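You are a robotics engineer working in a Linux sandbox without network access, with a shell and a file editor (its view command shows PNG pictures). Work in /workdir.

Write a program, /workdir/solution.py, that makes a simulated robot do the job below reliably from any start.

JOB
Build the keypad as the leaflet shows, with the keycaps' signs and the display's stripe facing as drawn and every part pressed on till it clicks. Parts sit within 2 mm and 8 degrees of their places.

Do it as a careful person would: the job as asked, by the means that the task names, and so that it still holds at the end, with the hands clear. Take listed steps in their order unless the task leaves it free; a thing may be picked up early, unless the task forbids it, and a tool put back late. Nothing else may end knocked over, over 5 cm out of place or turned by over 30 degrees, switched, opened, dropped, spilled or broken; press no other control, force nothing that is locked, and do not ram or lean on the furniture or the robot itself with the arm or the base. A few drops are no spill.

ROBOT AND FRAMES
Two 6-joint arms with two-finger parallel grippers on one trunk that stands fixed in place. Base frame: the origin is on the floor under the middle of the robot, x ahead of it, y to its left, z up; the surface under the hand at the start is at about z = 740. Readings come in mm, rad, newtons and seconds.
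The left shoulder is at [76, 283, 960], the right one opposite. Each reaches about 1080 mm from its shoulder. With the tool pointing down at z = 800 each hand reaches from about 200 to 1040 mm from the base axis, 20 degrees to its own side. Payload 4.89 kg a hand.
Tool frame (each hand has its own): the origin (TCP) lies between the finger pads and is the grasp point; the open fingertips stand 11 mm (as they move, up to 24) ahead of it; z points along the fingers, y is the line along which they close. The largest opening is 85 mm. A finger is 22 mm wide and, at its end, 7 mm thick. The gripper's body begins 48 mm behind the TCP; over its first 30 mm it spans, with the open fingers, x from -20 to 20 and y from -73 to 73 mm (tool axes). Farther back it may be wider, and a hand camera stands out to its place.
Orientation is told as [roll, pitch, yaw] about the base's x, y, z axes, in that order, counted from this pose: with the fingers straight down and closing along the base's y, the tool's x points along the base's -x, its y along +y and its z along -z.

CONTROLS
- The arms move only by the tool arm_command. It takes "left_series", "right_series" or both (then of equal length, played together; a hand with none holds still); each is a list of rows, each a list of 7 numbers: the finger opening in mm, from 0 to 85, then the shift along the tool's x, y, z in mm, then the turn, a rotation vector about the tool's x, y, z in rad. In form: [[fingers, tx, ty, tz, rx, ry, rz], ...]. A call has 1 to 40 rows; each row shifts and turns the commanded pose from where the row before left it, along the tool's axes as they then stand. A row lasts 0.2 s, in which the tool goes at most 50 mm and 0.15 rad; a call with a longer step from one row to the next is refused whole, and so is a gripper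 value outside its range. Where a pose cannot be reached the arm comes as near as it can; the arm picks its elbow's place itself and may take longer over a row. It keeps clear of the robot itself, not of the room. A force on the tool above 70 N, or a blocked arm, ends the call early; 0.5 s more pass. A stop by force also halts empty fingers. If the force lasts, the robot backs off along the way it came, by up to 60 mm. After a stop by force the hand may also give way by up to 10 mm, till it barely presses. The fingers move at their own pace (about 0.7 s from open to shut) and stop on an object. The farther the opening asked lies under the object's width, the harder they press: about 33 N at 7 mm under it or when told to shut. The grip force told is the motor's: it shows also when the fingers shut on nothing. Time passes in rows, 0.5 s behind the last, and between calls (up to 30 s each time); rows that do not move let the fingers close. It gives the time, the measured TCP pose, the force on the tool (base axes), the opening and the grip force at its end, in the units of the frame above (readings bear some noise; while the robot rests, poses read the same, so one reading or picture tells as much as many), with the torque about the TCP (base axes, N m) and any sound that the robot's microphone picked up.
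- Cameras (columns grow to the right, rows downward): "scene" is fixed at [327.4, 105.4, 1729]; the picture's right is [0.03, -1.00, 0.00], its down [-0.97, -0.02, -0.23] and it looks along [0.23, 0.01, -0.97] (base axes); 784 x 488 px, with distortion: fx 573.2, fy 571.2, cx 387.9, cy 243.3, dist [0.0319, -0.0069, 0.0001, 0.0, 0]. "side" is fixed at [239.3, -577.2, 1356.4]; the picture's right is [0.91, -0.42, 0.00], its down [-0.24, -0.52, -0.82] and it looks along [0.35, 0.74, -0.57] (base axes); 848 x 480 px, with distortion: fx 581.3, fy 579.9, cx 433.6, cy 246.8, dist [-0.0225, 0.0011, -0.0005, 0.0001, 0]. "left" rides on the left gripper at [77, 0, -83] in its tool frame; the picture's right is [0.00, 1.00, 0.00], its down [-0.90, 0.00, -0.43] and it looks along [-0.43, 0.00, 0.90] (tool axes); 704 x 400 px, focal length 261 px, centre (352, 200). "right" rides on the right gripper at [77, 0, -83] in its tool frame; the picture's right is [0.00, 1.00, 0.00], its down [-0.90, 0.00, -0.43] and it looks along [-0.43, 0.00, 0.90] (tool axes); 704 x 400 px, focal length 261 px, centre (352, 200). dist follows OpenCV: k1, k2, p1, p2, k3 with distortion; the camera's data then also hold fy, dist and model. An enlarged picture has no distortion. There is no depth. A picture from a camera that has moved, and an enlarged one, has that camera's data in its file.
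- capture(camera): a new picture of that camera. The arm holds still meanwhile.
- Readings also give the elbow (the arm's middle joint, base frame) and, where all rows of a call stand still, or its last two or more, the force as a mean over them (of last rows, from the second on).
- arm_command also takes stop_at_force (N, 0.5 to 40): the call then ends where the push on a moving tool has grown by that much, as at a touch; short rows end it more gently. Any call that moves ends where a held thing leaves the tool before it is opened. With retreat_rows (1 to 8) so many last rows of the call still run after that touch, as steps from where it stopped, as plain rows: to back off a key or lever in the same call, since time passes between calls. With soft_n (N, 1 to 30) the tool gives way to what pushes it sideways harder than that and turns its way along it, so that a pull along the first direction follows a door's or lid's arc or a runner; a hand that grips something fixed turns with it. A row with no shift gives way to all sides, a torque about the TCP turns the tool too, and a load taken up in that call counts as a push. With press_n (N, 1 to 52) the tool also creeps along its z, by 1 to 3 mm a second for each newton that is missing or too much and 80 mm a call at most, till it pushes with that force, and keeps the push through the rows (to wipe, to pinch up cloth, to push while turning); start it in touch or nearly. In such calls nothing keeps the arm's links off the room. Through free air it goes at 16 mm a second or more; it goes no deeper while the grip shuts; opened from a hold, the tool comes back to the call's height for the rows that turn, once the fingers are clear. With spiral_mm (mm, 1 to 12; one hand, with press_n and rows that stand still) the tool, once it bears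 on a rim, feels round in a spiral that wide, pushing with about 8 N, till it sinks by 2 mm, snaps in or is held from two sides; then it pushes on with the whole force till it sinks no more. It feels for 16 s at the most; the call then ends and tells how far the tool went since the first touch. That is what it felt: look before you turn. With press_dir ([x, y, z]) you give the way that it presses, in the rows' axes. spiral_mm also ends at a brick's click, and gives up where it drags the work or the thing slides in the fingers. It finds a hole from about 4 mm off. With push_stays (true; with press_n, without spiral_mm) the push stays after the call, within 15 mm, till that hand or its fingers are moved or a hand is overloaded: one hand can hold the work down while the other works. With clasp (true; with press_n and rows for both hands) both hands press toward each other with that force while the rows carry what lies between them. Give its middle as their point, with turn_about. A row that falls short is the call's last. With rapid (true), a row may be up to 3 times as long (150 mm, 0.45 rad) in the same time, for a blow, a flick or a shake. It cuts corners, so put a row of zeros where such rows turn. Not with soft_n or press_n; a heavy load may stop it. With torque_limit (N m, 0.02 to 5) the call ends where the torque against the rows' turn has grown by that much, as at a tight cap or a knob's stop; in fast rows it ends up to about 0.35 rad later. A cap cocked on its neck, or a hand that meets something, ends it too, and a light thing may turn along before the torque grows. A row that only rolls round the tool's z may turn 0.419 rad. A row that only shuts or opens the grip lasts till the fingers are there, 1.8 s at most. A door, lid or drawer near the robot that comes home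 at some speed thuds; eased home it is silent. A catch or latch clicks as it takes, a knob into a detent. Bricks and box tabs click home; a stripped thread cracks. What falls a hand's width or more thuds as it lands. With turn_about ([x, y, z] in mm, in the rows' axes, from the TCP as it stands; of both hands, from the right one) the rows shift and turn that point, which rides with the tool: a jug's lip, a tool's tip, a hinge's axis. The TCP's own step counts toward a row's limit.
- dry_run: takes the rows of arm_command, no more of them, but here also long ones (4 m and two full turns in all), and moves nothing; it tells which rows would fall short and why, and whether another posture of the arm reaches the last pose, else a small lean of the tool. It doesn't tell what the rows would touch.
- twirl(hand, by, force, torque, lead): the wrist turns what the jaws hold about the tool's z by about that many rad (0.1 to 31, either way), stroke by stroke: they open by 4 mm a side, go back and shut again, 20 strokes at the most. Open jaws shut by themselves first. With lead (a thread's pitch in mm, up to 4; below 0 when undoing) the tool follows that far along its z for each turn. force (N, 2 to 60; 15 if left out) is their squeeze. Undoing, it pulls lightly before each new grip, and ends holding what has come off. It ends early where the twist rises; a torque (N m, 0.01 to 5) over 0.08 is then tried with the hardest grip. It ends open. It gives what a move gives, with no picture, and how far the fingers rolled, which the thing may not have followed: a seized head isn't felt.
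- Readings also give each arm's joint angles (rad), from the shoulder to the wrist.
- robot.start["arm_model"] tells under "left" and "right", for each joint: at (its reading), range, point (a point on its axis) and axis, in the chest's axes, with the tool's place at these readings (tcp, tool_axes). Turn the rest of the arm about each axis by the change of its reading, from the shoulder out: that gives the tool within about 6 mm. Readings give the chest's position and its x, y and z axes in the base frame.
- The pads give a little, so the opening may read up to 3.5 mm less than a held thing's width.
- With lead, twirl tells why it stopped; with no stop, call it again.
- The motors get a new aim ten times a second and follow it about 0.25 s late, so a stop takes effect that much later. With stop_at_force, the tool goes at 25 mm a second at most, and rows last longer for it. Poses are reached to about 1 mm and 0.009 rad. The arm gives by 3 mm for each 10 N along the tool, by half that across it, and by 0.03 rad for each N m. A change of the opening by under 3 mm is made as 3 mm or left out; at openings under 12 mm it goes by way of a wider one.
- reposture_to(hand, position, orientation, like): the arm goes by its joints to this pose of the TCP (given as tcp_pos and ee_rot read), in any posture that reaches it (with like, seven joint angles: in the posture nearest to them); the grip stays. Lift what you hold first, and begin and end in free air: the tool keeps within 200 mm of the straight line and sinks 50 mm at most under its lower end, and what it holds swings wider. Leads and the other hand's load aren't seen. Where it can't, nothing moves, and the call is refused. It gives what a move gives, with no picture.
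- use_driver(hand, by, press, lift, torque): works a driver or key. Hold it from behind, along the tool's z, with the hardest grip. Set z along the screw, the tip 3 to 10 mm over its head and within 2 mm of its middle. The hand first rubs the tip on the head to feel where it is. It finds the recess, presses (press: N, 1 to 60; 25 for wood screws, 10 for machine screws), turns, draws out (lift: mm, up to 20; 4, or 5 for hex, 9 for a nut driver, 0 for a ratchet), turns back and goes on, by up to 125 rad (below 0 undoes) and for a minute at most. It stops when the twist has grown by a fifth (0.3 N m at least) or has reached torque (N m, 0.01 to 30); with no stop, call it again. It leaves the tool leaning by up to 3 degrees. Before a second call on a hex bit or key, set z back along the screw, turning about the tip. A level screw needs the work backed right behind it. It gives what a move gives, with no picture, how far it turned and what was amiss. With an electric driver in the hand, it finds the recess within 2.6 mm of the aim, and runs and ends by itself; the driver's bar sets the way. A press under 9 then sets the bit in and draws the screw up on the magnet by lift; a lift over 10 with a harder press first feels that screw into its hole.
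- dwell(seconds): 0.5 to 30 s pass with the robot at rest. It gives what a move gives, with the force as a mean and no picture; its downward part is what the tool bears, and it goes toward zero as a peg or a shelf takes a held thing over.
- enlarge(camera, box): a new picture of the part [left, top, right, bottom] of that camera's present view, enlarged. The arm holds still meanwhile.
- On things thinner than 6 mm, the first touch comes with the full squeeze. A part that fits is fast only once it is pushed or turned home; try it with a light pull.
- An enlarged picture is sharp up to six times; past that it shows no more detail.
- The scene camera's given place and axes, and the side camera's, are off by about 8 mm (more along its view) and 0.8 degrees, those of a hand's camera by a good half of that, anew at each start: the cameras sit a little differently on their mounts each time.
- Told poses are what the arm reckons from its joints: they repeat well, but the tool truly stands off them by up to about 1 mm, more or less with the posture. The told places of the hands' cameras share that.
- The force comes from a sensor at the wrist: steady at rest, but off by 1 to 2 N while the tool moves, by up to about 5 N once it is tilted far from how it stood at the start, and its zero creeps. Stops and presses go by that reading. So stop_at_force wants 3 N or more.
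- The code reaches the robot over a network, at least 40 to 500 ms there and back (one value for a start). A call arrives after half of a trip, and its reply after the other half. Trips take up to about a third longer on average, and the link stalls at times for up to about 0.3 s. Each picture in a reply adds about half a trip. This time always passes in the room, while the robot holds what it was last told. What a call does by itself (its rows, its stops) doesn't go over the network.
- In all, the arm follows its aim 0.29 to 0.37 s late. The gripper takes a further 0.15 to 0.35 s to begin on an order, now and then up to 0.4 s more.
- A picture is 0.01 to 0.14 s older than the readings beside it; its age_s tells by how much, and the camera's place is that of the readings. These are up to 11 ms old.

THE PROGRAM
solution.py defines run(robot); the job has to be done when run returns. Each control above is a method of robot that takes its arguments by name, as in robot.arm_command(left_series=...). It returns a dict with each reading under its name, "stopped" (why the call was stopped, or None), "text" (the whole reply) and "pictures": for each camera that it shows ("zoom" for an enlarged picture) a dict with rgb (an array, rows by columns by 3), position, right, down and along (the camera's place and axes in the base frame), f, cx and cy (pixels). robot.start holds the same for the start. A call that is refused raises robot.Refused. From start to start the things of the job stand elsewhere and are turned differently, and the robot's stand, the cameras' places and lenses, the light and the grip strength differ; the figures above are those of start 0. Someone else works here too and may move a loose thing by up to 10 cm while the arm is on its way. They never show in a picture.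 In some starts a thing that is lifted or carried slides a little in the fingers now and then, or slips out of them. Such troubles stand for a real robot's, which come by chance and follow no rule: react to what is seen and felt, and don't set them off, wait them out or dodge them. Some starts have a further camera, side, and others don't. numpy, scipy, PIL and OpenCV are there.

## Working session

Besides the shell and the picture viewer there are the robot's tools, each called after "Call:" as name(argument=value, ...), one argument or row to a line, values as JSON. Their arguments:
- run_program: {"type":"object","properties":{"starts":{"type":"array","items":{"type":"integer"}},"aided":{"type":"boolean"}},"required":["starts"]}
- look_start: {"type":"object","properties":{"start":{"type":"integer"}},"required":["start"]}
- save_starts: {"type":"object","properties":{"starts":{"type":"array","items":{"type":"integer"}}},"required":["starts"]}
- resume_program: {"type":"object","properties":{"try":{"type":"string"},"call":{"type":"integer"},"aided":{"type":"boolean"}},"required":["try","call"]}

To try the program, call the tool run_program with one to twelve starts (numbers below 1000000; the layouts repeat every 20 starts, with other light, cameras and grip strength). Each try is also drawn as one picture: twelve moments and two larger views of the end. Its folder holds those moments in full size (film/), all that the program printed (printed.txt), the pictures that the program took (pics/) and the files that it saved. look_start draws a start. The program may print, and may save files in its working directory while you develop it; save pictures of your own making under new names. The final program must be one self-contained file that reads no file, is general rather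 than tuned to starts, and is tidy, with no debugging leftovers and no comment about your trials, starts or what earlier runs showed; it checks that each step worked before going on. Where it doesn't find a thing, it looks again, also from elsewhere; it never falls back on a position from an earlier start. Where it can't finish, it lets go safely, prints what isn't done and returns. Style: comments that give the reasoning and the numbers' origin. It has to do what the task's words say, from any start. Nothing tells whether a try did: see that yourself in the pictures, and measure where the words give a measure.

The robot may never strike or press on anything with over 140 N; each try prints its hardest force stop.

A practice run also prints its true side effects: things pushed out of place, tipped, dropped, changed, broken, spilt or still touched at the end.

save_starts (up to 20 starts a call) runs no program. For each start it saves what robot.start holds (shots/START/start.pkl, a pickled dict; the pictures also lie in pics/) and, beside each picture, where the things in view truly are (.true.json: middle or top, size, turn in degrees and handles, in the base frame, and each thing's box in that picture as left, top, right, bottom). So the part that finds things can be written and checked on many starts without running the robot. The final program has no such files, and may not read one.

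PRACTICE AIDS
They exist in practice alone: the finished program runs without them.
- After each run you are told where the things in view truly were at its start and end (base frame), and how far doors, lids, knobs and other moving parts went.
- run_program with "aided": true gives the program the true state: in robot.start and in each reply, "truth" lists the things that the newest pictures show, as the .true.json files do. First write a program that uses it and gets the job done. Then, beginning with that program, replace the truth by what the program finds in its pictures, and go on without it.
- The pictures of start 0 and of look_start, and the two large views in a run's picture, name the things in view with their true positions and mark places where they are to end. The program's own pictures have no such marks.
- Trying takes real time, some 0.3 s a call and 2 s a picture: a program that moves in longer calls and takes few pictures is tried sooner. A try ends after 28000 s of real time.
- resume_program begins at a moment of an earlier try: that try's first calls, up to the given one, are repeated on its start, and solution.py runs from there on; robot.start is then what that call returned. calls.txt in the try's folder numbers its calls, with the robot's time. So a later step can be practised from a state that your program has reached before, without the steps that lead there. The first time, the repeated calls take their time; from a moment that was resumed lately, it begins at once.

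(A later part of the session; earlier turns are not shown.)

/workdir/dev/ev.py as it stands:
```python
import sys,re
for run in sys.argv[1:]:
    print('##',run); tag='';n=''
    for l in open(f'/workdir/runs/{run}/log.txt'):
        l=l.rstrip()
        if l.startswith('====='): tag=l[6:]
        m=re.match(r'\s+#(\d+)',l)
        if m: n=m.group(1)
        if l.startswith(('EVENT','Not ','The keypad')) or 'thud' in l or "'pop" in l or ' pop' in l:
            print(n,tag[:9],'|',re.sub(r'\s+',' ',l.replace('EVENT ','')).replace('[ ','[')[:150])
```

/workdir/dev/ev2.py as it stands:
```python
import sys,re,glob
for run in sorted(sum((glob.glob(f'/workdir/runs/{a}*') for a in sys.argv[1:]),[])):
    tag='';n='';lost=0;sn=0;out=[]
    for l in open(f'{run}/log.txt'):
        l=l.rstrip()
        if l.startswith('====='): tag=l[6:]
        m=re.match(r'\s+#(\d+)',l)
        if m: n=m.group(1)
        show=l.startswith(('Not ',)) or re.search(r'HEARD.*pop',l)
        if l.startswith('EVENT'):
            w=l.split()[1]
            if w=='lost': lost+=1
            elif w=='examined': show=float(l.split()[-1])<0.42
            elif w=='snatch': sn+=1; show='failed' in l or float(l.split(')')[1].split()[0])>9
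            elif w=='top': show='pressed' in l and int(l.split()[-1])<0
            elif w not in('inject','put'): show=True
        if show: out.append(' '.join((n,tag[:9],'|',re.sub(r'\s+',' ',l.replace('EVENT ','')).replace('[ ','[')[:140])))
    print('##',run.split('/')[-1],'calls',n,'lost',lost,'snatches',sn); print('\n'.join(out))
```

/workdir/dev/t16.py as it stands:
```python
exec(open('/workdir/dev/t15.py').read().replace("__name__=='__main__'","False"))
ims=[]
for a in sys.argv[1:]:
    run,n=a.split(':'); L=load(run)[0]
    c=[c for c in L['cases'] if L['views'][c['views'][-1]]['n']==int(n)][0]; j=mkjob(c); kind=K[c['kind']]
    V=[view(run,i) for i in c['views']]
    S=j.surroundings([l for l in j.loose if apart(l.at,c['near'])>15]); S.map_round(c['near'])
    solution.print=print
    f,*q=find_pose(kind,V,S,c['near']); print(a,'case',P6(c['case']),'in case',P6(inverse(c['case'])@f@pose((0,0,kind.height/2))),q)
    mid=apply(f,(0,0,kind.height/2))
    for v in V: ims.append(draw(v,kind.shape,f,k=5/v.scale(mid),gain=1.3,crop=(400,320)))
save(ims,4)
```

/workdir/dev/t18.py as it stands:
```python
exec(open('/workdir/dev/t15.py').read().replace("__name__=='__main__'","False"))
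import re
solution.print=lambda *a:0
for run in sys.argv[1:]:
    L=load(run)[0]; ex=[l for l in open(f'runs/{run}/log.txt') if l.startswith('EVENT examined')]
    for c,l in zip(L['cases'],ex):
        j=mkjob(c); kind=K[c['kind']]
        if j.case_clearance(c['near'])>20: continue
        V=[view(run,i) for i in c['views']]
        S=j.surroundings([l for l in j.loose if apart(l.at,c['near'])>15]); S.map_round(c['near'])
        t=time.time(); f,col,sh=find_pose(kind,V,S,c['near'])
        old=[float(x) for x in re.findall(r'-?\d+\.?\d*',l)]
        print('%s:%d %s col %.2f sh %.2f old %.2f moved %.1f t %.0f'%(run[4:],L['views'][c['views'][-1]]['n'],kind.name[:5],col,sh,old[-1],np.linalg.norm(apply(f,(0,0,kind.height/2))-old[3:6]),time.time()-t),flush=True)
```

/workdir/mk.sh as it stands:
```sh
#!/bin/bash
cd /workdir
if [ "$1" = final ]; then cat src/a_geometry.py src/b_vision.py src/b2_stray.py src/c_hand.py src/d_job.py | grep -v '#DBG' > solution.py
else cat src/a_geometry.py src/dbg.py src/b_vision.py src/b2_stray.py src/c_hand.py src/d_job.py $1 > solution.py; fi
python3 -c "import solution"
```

Call:
run_program(
  starts=[11,12,13,14],
)

```text
start 11: the program ran to its end; ended at 2127 s after 1096 calls; force stops 0; side effects: none; picture: runs/025_start11/film.png
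truly, at the start (base frame, mm): keypad case middle [550.0, -7.0, 756.0], turned -89.0 degrees; key switch middle [423.0, 183.0, 748.0], turned -60.0 degrees; key switch middle [650.0, 222.0, 748.0], turned 102.0 degrees; key switch middle [516.0, 294.0, 748.0], turned -83.0 degrees; key switch middle [664.0, -155.0, 748.0], turned -91.0 degrees; key switch middle [713.0, 223.0, 748.0], turned 78.0 degrees; key switch middle [688.0, 14.0, 748.0], turned 104.0 degrees; key switch middle [601.0, 131.0, 748.0], turned 26.0 degrees; key switch middle [545.0, 118.0, 748.0], turned 39.0 degrees; red keycap middle [708.0, -59.0, 745.0], turned -42.0 degrees; yellow keycap middle [403.0, -58.0, 745.0], turned -40.0 degrees; white keycap middle [560.0, -123.0, 745.0], turned 166.0 degrees; purple keycap middle [424.0, -18.0, 745.0], turned -52.0 degrees; blue keycap middle [521.0, -389.0, 745.0], turned 158.0 degrees; orange keycap middle [676.0, -105.0, 745.0], turned 7.0 degrees; green keycap middle [502.0, -201.0, 745.0], turned 26.0 degrees
truly, at the end (base frame, mm): keypad case middle [546.0, -7.0, 756.0], turned -90.0 degrees; key switch middle [510.0, 33.0, 763.0], turned -90.0 degrees; key switch middle [510.0, 6.0, 763.0], turned -88.0 degrees; key switch middle [510.0, -48.0, 763.0], turned -180.0 degrees; key switch middle [538.0, 7.0, 763.0], turned 0.0 degrees; key switch middle [510.0, -21.0, 763.0], turned 1.0 degrees; key switch middle [538.0, 34.0, 763.0], turned -179.0 degrees; key switch middle [538.0, -47.0, 763.0], turned -89.0 degrees; key switch middle [538.0, -20.0, 763.0], turned -89.0 degrees; red keycap middle [538.0, 34.0, 771.0], turned -89.0 degrees; yellow keycap middle [538.0, 7.0, 771.0], turned -90.0 degrees; white keycap middle [538.0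, -20.0, 771.0], turned -89.0 degrees; purple keycap middle [538.0, -47.0, 771.0], turned -89.0 degrees; blue keycap middle [510.0, 33.0, 771.0], turned -89.0 degrees; orange keycap middle [510.0, 6.0, 771.0], turned -89.0 degrees; green keycap middle [510.0, -21.0, 771.0], turned -90.0 degrees
1094 right knob The keypad is built.
1096 right knob The keypad: end

start 12: the program ran to its end; ended at 1871 s after 1149 calls; force stops 0; side effects: none; picture: runs/025_start12/film.png
truly, at the start (base frame, mm): keypad case middle [656.0, -10.0, 756.0], turned -80.0 degrees; key switch middle [689.0, -128.0, 748.0], turned -42.0 degrees; key switch middle [675.0, 241.0, 748.0], turned 49.0 degrees; key switch middle [487.0, -1.0, 748.0], turned 161.0 degrees; key switch middle [776.0, 302.0, 748.0], turned 18.0 degrees; key switch middle [544.0, -15.0, 748.0], turned 132.0 degrees; key switch middle [630.0, 242.0, 748.0], turned -36.0 degrees; key switch middle [527.0, 262.0, 748.0], turned 159.0 degrees; key switch middle [484.0, 86.0, 748.0], turned -168.0 degrees; red keycap middle [771.0, -128.0, 745.0], turned -176.0 degrees; yellow keycap middle [500.0, -73.0, 745.0], turned 121.0 degrees; white keycap middle [772.0, 135.0, 745.0], turned 158.0 degrees; purple keycap middle [604.0, -151.0, 745.0], turned 99.0 degrees; blue keycap middle [842.0, -284.0, 745.0], turned -10.0 degrees; orange keycap middle [686.0, -402.0, 745.0], turned -151.0 degrees; green keycap middle [703.0, -321.0, 745.0], turned -158.0 degrees
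truly, at the end (base frame, mm): keypad case middle [645.0, -13.0, 756.0], turned -82.0 degrees; key switch middle [639.0, -27.0, 763.0], turned 98.0 degrees; key switch middle [604.0, 22.0, 763.0], turned 9.0 degrees; key switch middle [635.0, 0.0, 763.0], turned -172.0 degrees; key switch middle [615.0, -58.0, 763.0], turned 99.0 degrees; key switch middle [631.0, 26.0, 763.0], turned -172.0 degrees; key switch middle [607.0, -4.0, 763.0], turned -82.0 degrees; key switch middle [611.0, -31.0, 763.0], turned 9.0 degrees; key switch middle [643.0, -54.0, 763.0], turned 8.0 degrees; red keycap middle [631.0, 26.0, 771.0], turned 7.0 degrees; yellow keycap middle [635.0, 0.0, 771.0], turned -82.0 degrees; white keycap middle [639.0, -27.0, 771.0], turned 98.0 degrees; purple keycap middle [643.0, -54.0, 771.0], turned 98.0 degrees; blue keycap middle [604.0, 22.0, 771.0], turned -82.0 degrees; orange keycap middle [607.0, -4.0, 771.0], turned -82.0 degrees; green keycap middle [611.0, -31.0, 771.0], turned -82.0 degrees
1147 right knob The keypad is built.
1149 right knob The keypad: end

start 13: the program ran to its end; ended at 1691 s after 952 calls; force stops 0; side effects: none; picture: runs/025_start13/film.png
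truly, at the start (base frame, mm): keypad case middle [595.0, 90.0, 756.0], turned -85.0 degrees; key switch middle [356.0, 73.0, 748.0], turned 75.0 degrees; key switch middle [413.0, 100.0, 748.0], turned 2.0 degrees; key switch middle [533.0, 347.0, 748.0], turned -178.0 degrees; key switch middle [688.0, -78.0, 748.0], turned 141.0 degrees; key switch middle [575.0, 416.0, 748.0], turned -130.0 degrees; key switch middle [450.0, 165.0, 748.0], turned 19.0 degrees; key switch middle [643.0, -66.0, 748.0], turned 159.0 degrees; key switch middle [655.0, 244.0, 748.0], turned 70.0 degrees; red keycap middle [540.0, -51.0, 745.0], turned -90.0 degrees; yellow keycap middle [684.0, -121.0, 745.0], turned 165.0 degrees; white keycap middle [499.0, 196.0, 745.0], turned -116.0 degrees; purple keycap middle [635.0, -256.0, 745.0], turned 76.0 degrees; blue keycap middle [505.0, 63.0, 745.0], turned 155.0 degrees; orange keycap middle [445.0, -94.0, 745.0], turned 42.0 degrees; green keycap middle [551.0, -215.0, 745.0], turned -27.0 degrees
truly, at the end (base frame, mm): keypad case middle [587.0, 90.0, 756.0], turned -84.0 degrees; key switch middle [550.0, 99.0, 763.0], turned 6.0 degrees; key switch middle [547.0, 126.0, 763.0], turned 95.0 degrees; key switch middle [553.0, 72.0, 763.0], turned 96.0 degrees; key switch middle [578.0, 102.0, 763.0], turned -174.0 degrees; key switch middle [556.0, 46.0, 763.0], turned 6.0 degrees; key switch middle [581.0, 75.0, 763.0], turned -84.0 degrees; key switch middle [575.0, 129.0, 763.0], turned -85.0 degrees; key switch middle [583.0, 49.0, 763.0], turned 6.0 degrees; red keycap middle [575.0, 129.0, 771.0], turned -174.0 degrees; yellow keycap middle [578.0, 102.0, 771.0], turned -83.0 degrees; white keycap middle [581.0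, 75.0, 771.0], turned 7.0 degrees; purple keycap middle [583.0, 49.0, 771.0], turned -84.0 degrees; blue keycap middle [547.0, 126.0, 771.0], turned -84.0 degrees; orange keycap middle [550.0, 99.0, 771.0], turned -83.0 degrees; green keycap middle [553.0, 72.0, 771.0], turned -84.0 degrees
950 right knob The keypad is built.
952 right knob The keypad: end

start 14: the program ran to its end; ended at 2525 s after 1368 calls; force stops 0; side effects: none; picture: runs/025_start14/film.png
truly, at the start (base frame, mm): keypad case middle [582.0, 58.0, 756.0], turned 115.0 degrees; key switch middle [730.0, 5.0, 748.0], turned 40.0 degrees; key switch middle [523.0, 249.0, 748.0], turned -15.0 degrees; key switch middle [657.0, 226.0, 748.0], turned 97.0 degrees; key switch middle [472.0, 65.0, 748.0], turned 105.0 degrees; key switch middle [748.0, 53.0, 748.0], turned -81.0 degrees; key switch middle [581.0, -85.0, 748.0], turned 145.0 degrees; key switch middle [516.0, 185.0, 748.0], turned 158.0 degrees; key switch middle [580.0, 296.0, 748.0], turned -144.0 degrees; red keycap middle [557.0, -123.0, 745.0], turned 166.0 degrees; yellow keycap middle [718.0, -190.0, 745.0], turned 113.0 degrees; white keycap middle [731.0, 142.0, 745.0], turned 16.0 degrees; purple keycap middle [586.0, -268.0, 745.0], turned -56.0 degrees; blue keycap middle [539.0, -179.0, 745.0], turned 157.0 degrees; orange keycap middle [626.0, 181.0, 745.0], turned -83.0 degrees; green keycap middle [470.0, 152.0, 745.0], turned -179.0 degrees
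truly, at the end (base frame, mm): keypad case middle [577.0, -49.0, 756.0], turned 144.0 degrees; key switch middle [593.0, -50.0, 763.0], turned 144.0 degrees; key switch middle [609.0, -28.0, 763.0], turned -36.0 degrees; key switch middle [631.0, -44.0, 763.0], turned -36.0 degrees; key switch middle [587.0, -12.0, 763.0], turned 144.0 degrees; key switch middle [571.0, -35.0, 763.0], turned 54.0 degrees; key switch middle [615.0, -66.0, 763.0], turned -36.0 degrees; key switch middle [549.0, -19.0, 763.0], turned 144.0 degrees; key switch middle [566.0, 4.0, 763.0], turned -36.0 degrees; red keycap middle [615.0, -66.0, 771.0], turned 144.0 degrees; yellow keycap middle [593.0, -50.0, 771.0], turned 144.0 degrees; white keycap middle [571.0, -35.0, 771.0], turned -126.0 degrees; purple keycap middle [549.0, -19.0, 771.0], turned 144.0 degrees; blue keycap middle [631.0, -44.0, 771.0], turned 144.0 degrees; orange keycap middle [609.0, -28.0, 771.0], turned 144.0 degrees; green keycap middle [587.0, -12.0, 771.0], turned 144.0 degrees
1366 right knob The keypad is built.
1368 right knob The keypad: end
```

```bash
cd /workdir && python3 dev/ev2.py 025_ | cut -c1-170
```

```text
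## 025_start11 calls 1096 lost 11 snatches 14
168 switch 4 | case moved True
617 blue keyc | snatch (520.6 -28.2 777.8 | -7.4 -34.8 -43.5) 21.2 [-35. 0. 8. 2. 5. 0.15 0.27 -14.94 4.5 ]
## 025_start12 calls 1149 lost 13 snatches 13
85 switch 2 | take failed
89 switch 2 | take failed
835 orange ke | slid (0.4 0.0 -5.5 | -0.1 0.1 90.1) (0.2 0.3 -5.5 | -0.1 0.1 90.1) 0.14
## 025_start13 calls 952 lost 11 snatches 8
541 purple ke | take failed
## 025_start14 calls 1368 lost 12 snatches 33
196 switch 4 | case moved True
339 switch 7 | snatch (504.6 122.5 751.4 | -1.3 28.6 35.8) 16.6 [28.65 64.79 4. -4. 3. 0.19 0.29 -1.64 4.5 ]
457 switch 8 | examined [544. 56. 770.7] (552.4 42.7 767.4 | -74.5 57.5 -5.8) 0.17 -0.23
932 green key | snatch (555.6 145.8 742.9 | -2.2 0.0 -48.4) 12.3 [0. 65. 9.28 -10. -2. 0.33 2.01 -6.36 10. ]
1080 right kno | snatch (572.3 12.8 767.8 | 0.0 0.0 -123.4) 25.7 [0. 65. 1.41 5. -3. 0.57 -1.11 4.92 4.5 ]
1083 right kno | snatch failed 26.0 [-0.87 -1.3 5.73]
1098 right kno | snatch (571.6 12.8 767.2 | 0.0 0.0 56.7) 20.4 [0. 65. 1.36 -5.5 -4. 0.61 -0.93 -4.06 10. ]
1101 right kno | snatch failed 30.8 [-0.02 0.05 8.2 ]
1116 right kno | snatch (571.0 12.0 766.6 | 0.0 0.0 -122.8) 26.3 [0. 65. 1.43 6.5 -4. 0.59 -1.19 6.6 10. ]
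1119 right kno | snatch failed 31.6 [-0.28 -0.51 6.07]
1134 right kno | snatch (571.4 12.9 766.8 | -0.0 0.0 57.0) 21.9 [0. 65. 1.15 -5.5 -4. 0.6 -1.01 -3.58 4.5 ]
1137 right kno | snatch failed 26.5 [0.93 0.57 9.01]
1152 right kno | snatch (571.4 12.8 767.6 | 0.0 0.0 56.8) 26.9 [0. -17.5 7.96 -5.5 -3. 0.55 -0.87 -3.42 10. ]
1155 right kno | snatch failed 31.6 [-0.29 -0.79 6.86]
1170 right kno | snatch (571.5 12.8 766.9 | 0.0 0.0 56.8) 20.3 [0. 65. 1.19 -5.5 -4. 0.59 -0.93 -3.68 10. ]
1173 right kno | snatch failed 31.6 [-0.15 0.39 8.63]
1188 right kno | snatch (571.2 12.6 767.3 | 0.0 0.0 56.1) 19.5 [0. 65. 1.28 -5.5 -4. 0.59 -0.72 -3.92 4.5 ]
1191 right kno | snatch failed 26.5 [0.61 0.46 8.85]
1206 right kno | snatch (571.0 12.0 767.0 | 0.0 0.0 -123.7) 24.0 [0. 65. 1.42 6.5 -4. 0.57 -0.81 6.73 4.5 ]
1241 right kno | snatch failed 31.6 [12.33 -8.3 22.2 ]
1256 right kno | snatch (598.6 -81.3 766.9 | 0.0 0.0 90.8) 26.9 [0. 65. 1.38 -5.5 -4. 0.59 -1.64 -4.07 10. ]
1259 right kno | snatch failed 30.8 [0.3 0.49 8.61]
1274 right kno | snatch (598.3 -80.9 766.6 | 0.0 0.0 89.7) 29.8 [0. 65. 1.19 -5.5 -4. 0.61 -1.88 -3.76 4.5 ]
```

View /workdir/runs/025_start14/film.png

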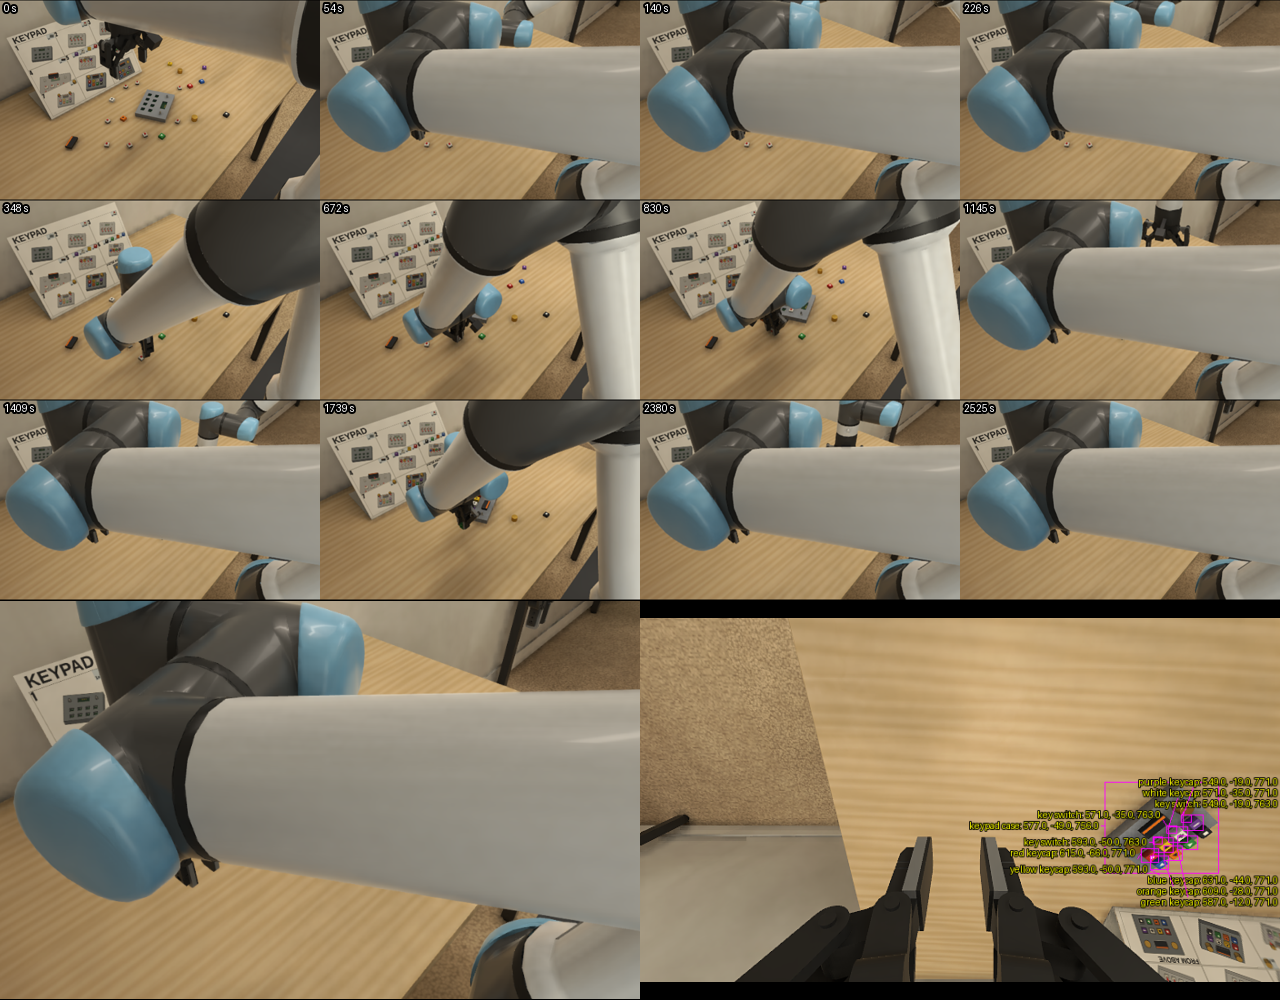

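```bash
cd /workdir && python3 dev/ev.py 025_start14 | tail -32 | cut -c1-170; grep -E -A0 "^   #(120[6-9]|121[0-9]|122[0-9]|123[0-9]|124[0-3]) " runs/025_start14/log.txt | cut -c1-170 | grep -v view; python3 dev/t16.py 025_start14:1080 025_start14:1206 025_start14:1274 | tail -3
```

```text
1137 right kno | snatch failed 26.5 [0.93 0.57 9.01]
1152 right kno | examined [576. 16. 770.9] (574.4 17.4 770.6 | -94.5 46.0 -36.5) 0.67 0.6
1152 right kno | snatch (571.4 12.8 767.6 | 0.0 0.0 56.8) 26.9 [0. -17.5 7.96 -5.5 -3. 0.55 -0.87 -3.42 10. ]
1155 right kno | snatch failed 31.6 [-0.29 -0.79 6.86]
1170 right kno | examined [576. 16. 770.9] (574.6 17.4 770.9 | -85.6 57.5 150.5) 0.69 0.6
1170 right kno | snatch (571.5 12.8 766.9 | 0.0 0.0 56.8) 20.3 [0. 65. 1.19 -5.5 -4. 0.59 -0.93 -3.68 10. ]
1173 right kno | snatch failed 31.6 [-0.15 0.39 8.63]
1188 right kno | examined [576. 16. 770.9] (574.3 17.1 771.3 | -89.4 -37.1 145.7) 0.63 0.59
1188 right kno | snatch (571.2 12.6 767.3 | 0.0 0.0 56.1) 19.5 [0. 65. 1.28 -5.5 -4. 0.59 -0.72 -3.92 4.5 ]
1191 right kno | snatch failed 26.5 [0.61 0.46 8.85]
1206 right kno | examined [576. 16. 770.9] (574.6 17.4 771.0 | -92.8 41.8 -35.6) 0.64 0.6
1206 right kno | snatch (571.0 12.0 767.0 | 0.0 0.0 -123.7) 24.0 [0. 65. 1.42 6.5 -4. 0.57 -0.81 6.73 4.5 ]
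1212 right kno | put down (600.0 -80.0 740.3 | -0.0 65.0 -90.0) 9.0 10.0
1230 right kno | examined [604. -84. 748.3] (598.9 -83.0 766.9 | -38.3 7.8 15.7) 0.33 0.79
1238 right kno | examined [596. -40. 748.3] (594.5 -44.9 768.7 | -101.5 46.8 -134.1) 0.43 0.54
1238 right kno | snatch (596.3 -46.2 762.3 | 0.0 -35.0 144.4) 0.5 [-35. 62.86 0. -5.5 -4. 0.66 6. -0.28 10. ]
1241 right kno | snatch failed 31.6 [12.33 -8.3 22.2 ]
1256 right kno | examined [600. -72. 770.9] (598.5 -75.8 770.9 | -92.8 61.2 178.3) 0.67 0.57
1256 right kno | snatch (598.6 -81.3 766.9 | 0.0 0.0 90.8) 26.9 [0. 65. 1.38 -5.5 -4. 0.59 -1.64 -4.07 10. ]
1259 right kno | snatch failed 30.8 [0.3 0.49 8.61]
1274 right kno | examined [600. -72. 770.9] (598.3 -75.4 770.6 | 85.4 61.6 -4.4) 0.6 0.59
1274 right kno | snatch (598.3 -80.9 766.6 | 0.0 0.0 89.7) 29.8 [0. 65. 1.19 -5.5 -4. 0.61 -1.88 -3.76 4.5 ]
1278 right kno | put down (540.0 -160.0 740.3 | -0.0 65.0 -90.0) 9.8 16.6
1297 right kno | examined [540. -168. 748.3] (540.2 -168.4 749.4 | -179.8 -0.3 97.3) 0.96 0.72
1297 right kno | snatch (540.2 -168.4 747.2 | 0.4 -25.8 3.0) 5.0 [-25.78 62.03 4. -1. -2. 0.57 1.94 -0.13 10. ]
1301 right kno | put down (540.0 -160.0 740.3 | 0.0 61.9 -90.0) 5.2 10.7
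1320 right kno | examined [540. -160. 748.3] (539.8 -161.6 750.6 | -92.6 -36.2 1.2) 0.79 0.74
1320 right kno | snatch (539.9 -159.9 747.1 | 0.0 -14.3 -90.4) 0.9 [-14.32 65. 0.67 -2.5 -3. 0.66 4.07 -0.14 10. ]
1324 right kno | put down (540.0 -160.0 740.3 | -0.0 65.0 -90.0) 7.2 11.8
1343 right kno | examined [540. -164. 748.3] (540.0 -165.3 748.6 | 0.0 0.8 41.2) 0.86 0.77
1366 right kno | The keypad is built.
1368 right kno | The keypad: end
--
   #1207 r 27 (571.1 11.0 802.2 | 0.0 -0.1 -123.7) gap 25.6 F [-0.7  0.2 -0.8]   
   #1208 r 3 (571.0 11.2 791.9 | 0.0 -0.1 -123.7) gap 25.2 F [-0.8 -0.2 -0.9] {'stop_at_force': 8}  
   #1209 r 9 (571.2 10.9 769.0 | -0.1 0.0 -123.7) gap 25.6 F [-1.7 -1.3  3. ] {'stop_at_force': 8}  
   #1210 r 1 (571.0 11.0 769.0 | -0.1 -0.1 -123.6) gap 25.6 F [-3.  -5.2  6.9]   
   #1211 r 1 (570.9 11.1 768.8 | -0.1 -0.1 -123.6) gap 26.0 F [-4.2 -6.1 11.4]   
   #1212 r 1 (569.7 12.3 769.0 | -0.4 -0.2 -123.4) gap 20.9 F [-5.8 -4.3 11.2]   
--
   #1213 r 2 (570.6 13.5 784.6 | 0.0 -0.1 -123.7) gap 20.9 F [-0.5  1.  -6.8]   
   #1214 r 5 (600.3 -80.3 790.9 | -0.1 0.0 -90.1) gap 21.1 F [-1.2  1.7 -6.5]   
   #1215 r 9 (600.3 -79.8 779.0 | 0.1 65.1 -89.8) gap 21.1 F [-1.4  4.   6.2]   
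   #1216 r 5 (600.4 -79.8 778.4 | -0.2 64.6 -90.1) gap 21.1 F [ 1.   1.8 -4.1] {'stop_at_force': 6} stopped in row 3 (right hand): the force on the tool changed by as muc
--
   #1217 r 1 (600.0 -80.7 778.1 | -0.2 64.7 -90.1) gap 33.2 F [ 2.3  0.8 -1. ]   
   #1218 r 1 (600.2 -80.8 790.0 | -0.2 64.7 -90.1) gap 33.2 F [ 1.7  1.2 -1.6]   
   #1219 r 28 (601.2 -80.2 949.6 | 0.0 -0.1 68.6) gap 85.3 F [-1.1  0.6 -0.8]   
   #1221 r 18 (601.5 -80.3 949.3 | 0.2 0.0 -68.6) gap 85.3 F [-1.3 -0.5 -1.4]   
--
   #1223 r 8 (603.6 -83.8 801.7 | -0.1 0.4 -126.6) gap 85.3 F [-1.   0.2 -0.8]   
   #1225 r 15 (603.6 -84.0 801.8 | 0.2 0.3 -11.8) gap 85.3 F [-0.9  0.  -1.4]   
   #1227 r 15 (603.7 -84.0 801.8 | -0.1 -0.5 102.9) gap 85.3 F [-0.7 -0.3 -0.3]   
   #1229 r 2 (603.9 -29.0 802.4 | 0.1 -0.2 89.9) gap 85.3 F [-0.9 -0.5 -1. ]   
--
   #1231 r 27 (596.0 -40.4 801.9 | 0.0 0.1 -123.6) gap 85.3 F [-0.6 -0.1 -1. ]   
--
   #1233 r 15 (595.7 -40.0 802.1 | 0.1 0.1 -8.9) gap 85.3 F [-1.3 -0.2 -0.8]   
--
   #1235 r 15 (595.5 -39.9 801.9 | 0.1 -0.2 105.4) gap 85.3 F [-0.7 -0.3 -1.3]   
--
   #1237 r 2 (595.8 14.8 802.0 | 0.1 -0.1 89.9) gap 85.3 F [-0.5 -0.3 -0.5]   
--
   #1239 r 12 (607.9 -54.5 801.9 | -0.5 -35.1 144.5) gap 31.2 F [-0.3 -0.4 -2. ]   
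   #1240 r 4 (609.0 -54.7 784.5 | -0.4 -35.1 144.5) gap 31.6 F [ 0.3 -0.2  4.2] {'stop_at_force': 8}  
   #1241 r 9 (608.7 -54.5 784.5 | 0.0 -34.9 144.3) gap 31.6 F [ 0.1 -0.3  0.2] {'stop_at_force': 8} stopped in row 4 (right hand): the force on the tool changed by as muc
--
   #1242 r 1 (607.6 -55.4 801.7 | -0.3 -34.9 144.4) gap 31.2 F [-0.6  0.2 -2.2]   
   #1243 r 23 (603.9 54.6 930.1 | 0.2 -0.2 0.0) gap 31.2 F [-0.8 -0.3 -1.1]   Traceback (most recent call last):
  File "/workdir/dev/t16.py", line 7, in <module>
    S=j.surroundings([l for l in j.loose if apart(l.at,c['near'])>15]); S.map_round(c['near'])
                                                                        ^^^^^^^^^^^
AttributeError: 'Surroundings' object has no attribute 'map_round'
```

```bash
cd /workdir && cat dev/t16.py; sed -i "s/; S.map_round(c\['near'\])//; s/find_pose(kind,V,S,c\['near'\])/find_pose(kind,V,S,c['near'],np.random.default_rng(0))/" dev/t16.py dev/t18.py; ./mk.sh; python3 dev/t16.py 025_start14:1080 025_start14:1206 025_start14:1274 025_start11:617| grep -v pose
```

```text
exec(open('/workdir/dev/t15.py').read().replace("__name__=='__main__'","False"))
ims=[]
for a in sys.argv[1:]:
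    run,n=a.split(':'); L=load(run)[0]
    c=[c for c in L['cases'] if L['views'][c['views'][-1]]['n']==int(n)][0]; j=mkjob(c); kind=K[c['kind']]
    V=[view(run,i) for i in c['views']]
    S=j.surroundings([l for l in j.loose if apart(l.at,c['near'])>15]); S.map_round(c['near'])
    solution.print=print
    f,*q=find_pose(kind,V,S,c['near']); print(a,'case',P6(c['case']),'in case',P6(inverse(c['case'])@f@pose((0,0,kind.height/2))),q)
    mid=apply(f,(0,0,kind.height/2))
    for v in V: ims.append(draw(v,kind.shape,f,k=5/v.scale(mid),gain=1.3,crop=(400,320)))
save(ims,4)
025_start14:1080 case (573.2 56.3 759.9 | 0.0 0.0 113.5) in case (-36.8 14.0 10.9 | -92.5 31.4 -148.2) [np.float64(0.6013848002650143), np.float64(0.6438356164383562)]
025_start14:1206 case (573.0 56.4 759.9 | 0.0 0.0 113.5) in case (-36.4 14.2 11.2 | 92.2 22.9 33.4) [np.float64(0.6026977638028652), np.float64(0.6575342465753424)]
025_start14:1274 case (579.4 -43.7 759.9 | 0.0 0.0 146.6) in case (-33.2 16.1 10.8 | 87.6 29.8 -148.5) [np.float64(0.5799387160967038), np.float64(0.6232876712328768)]
025_start11:617 case (545.8 -6.7 759.6 | 0.0 0.0 -89.4) in case (22.6 -25.0 13.0 | 99.5 50.2 -131.0) [np.float64(0.8138734473622097), np.float64(0.93)]
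```

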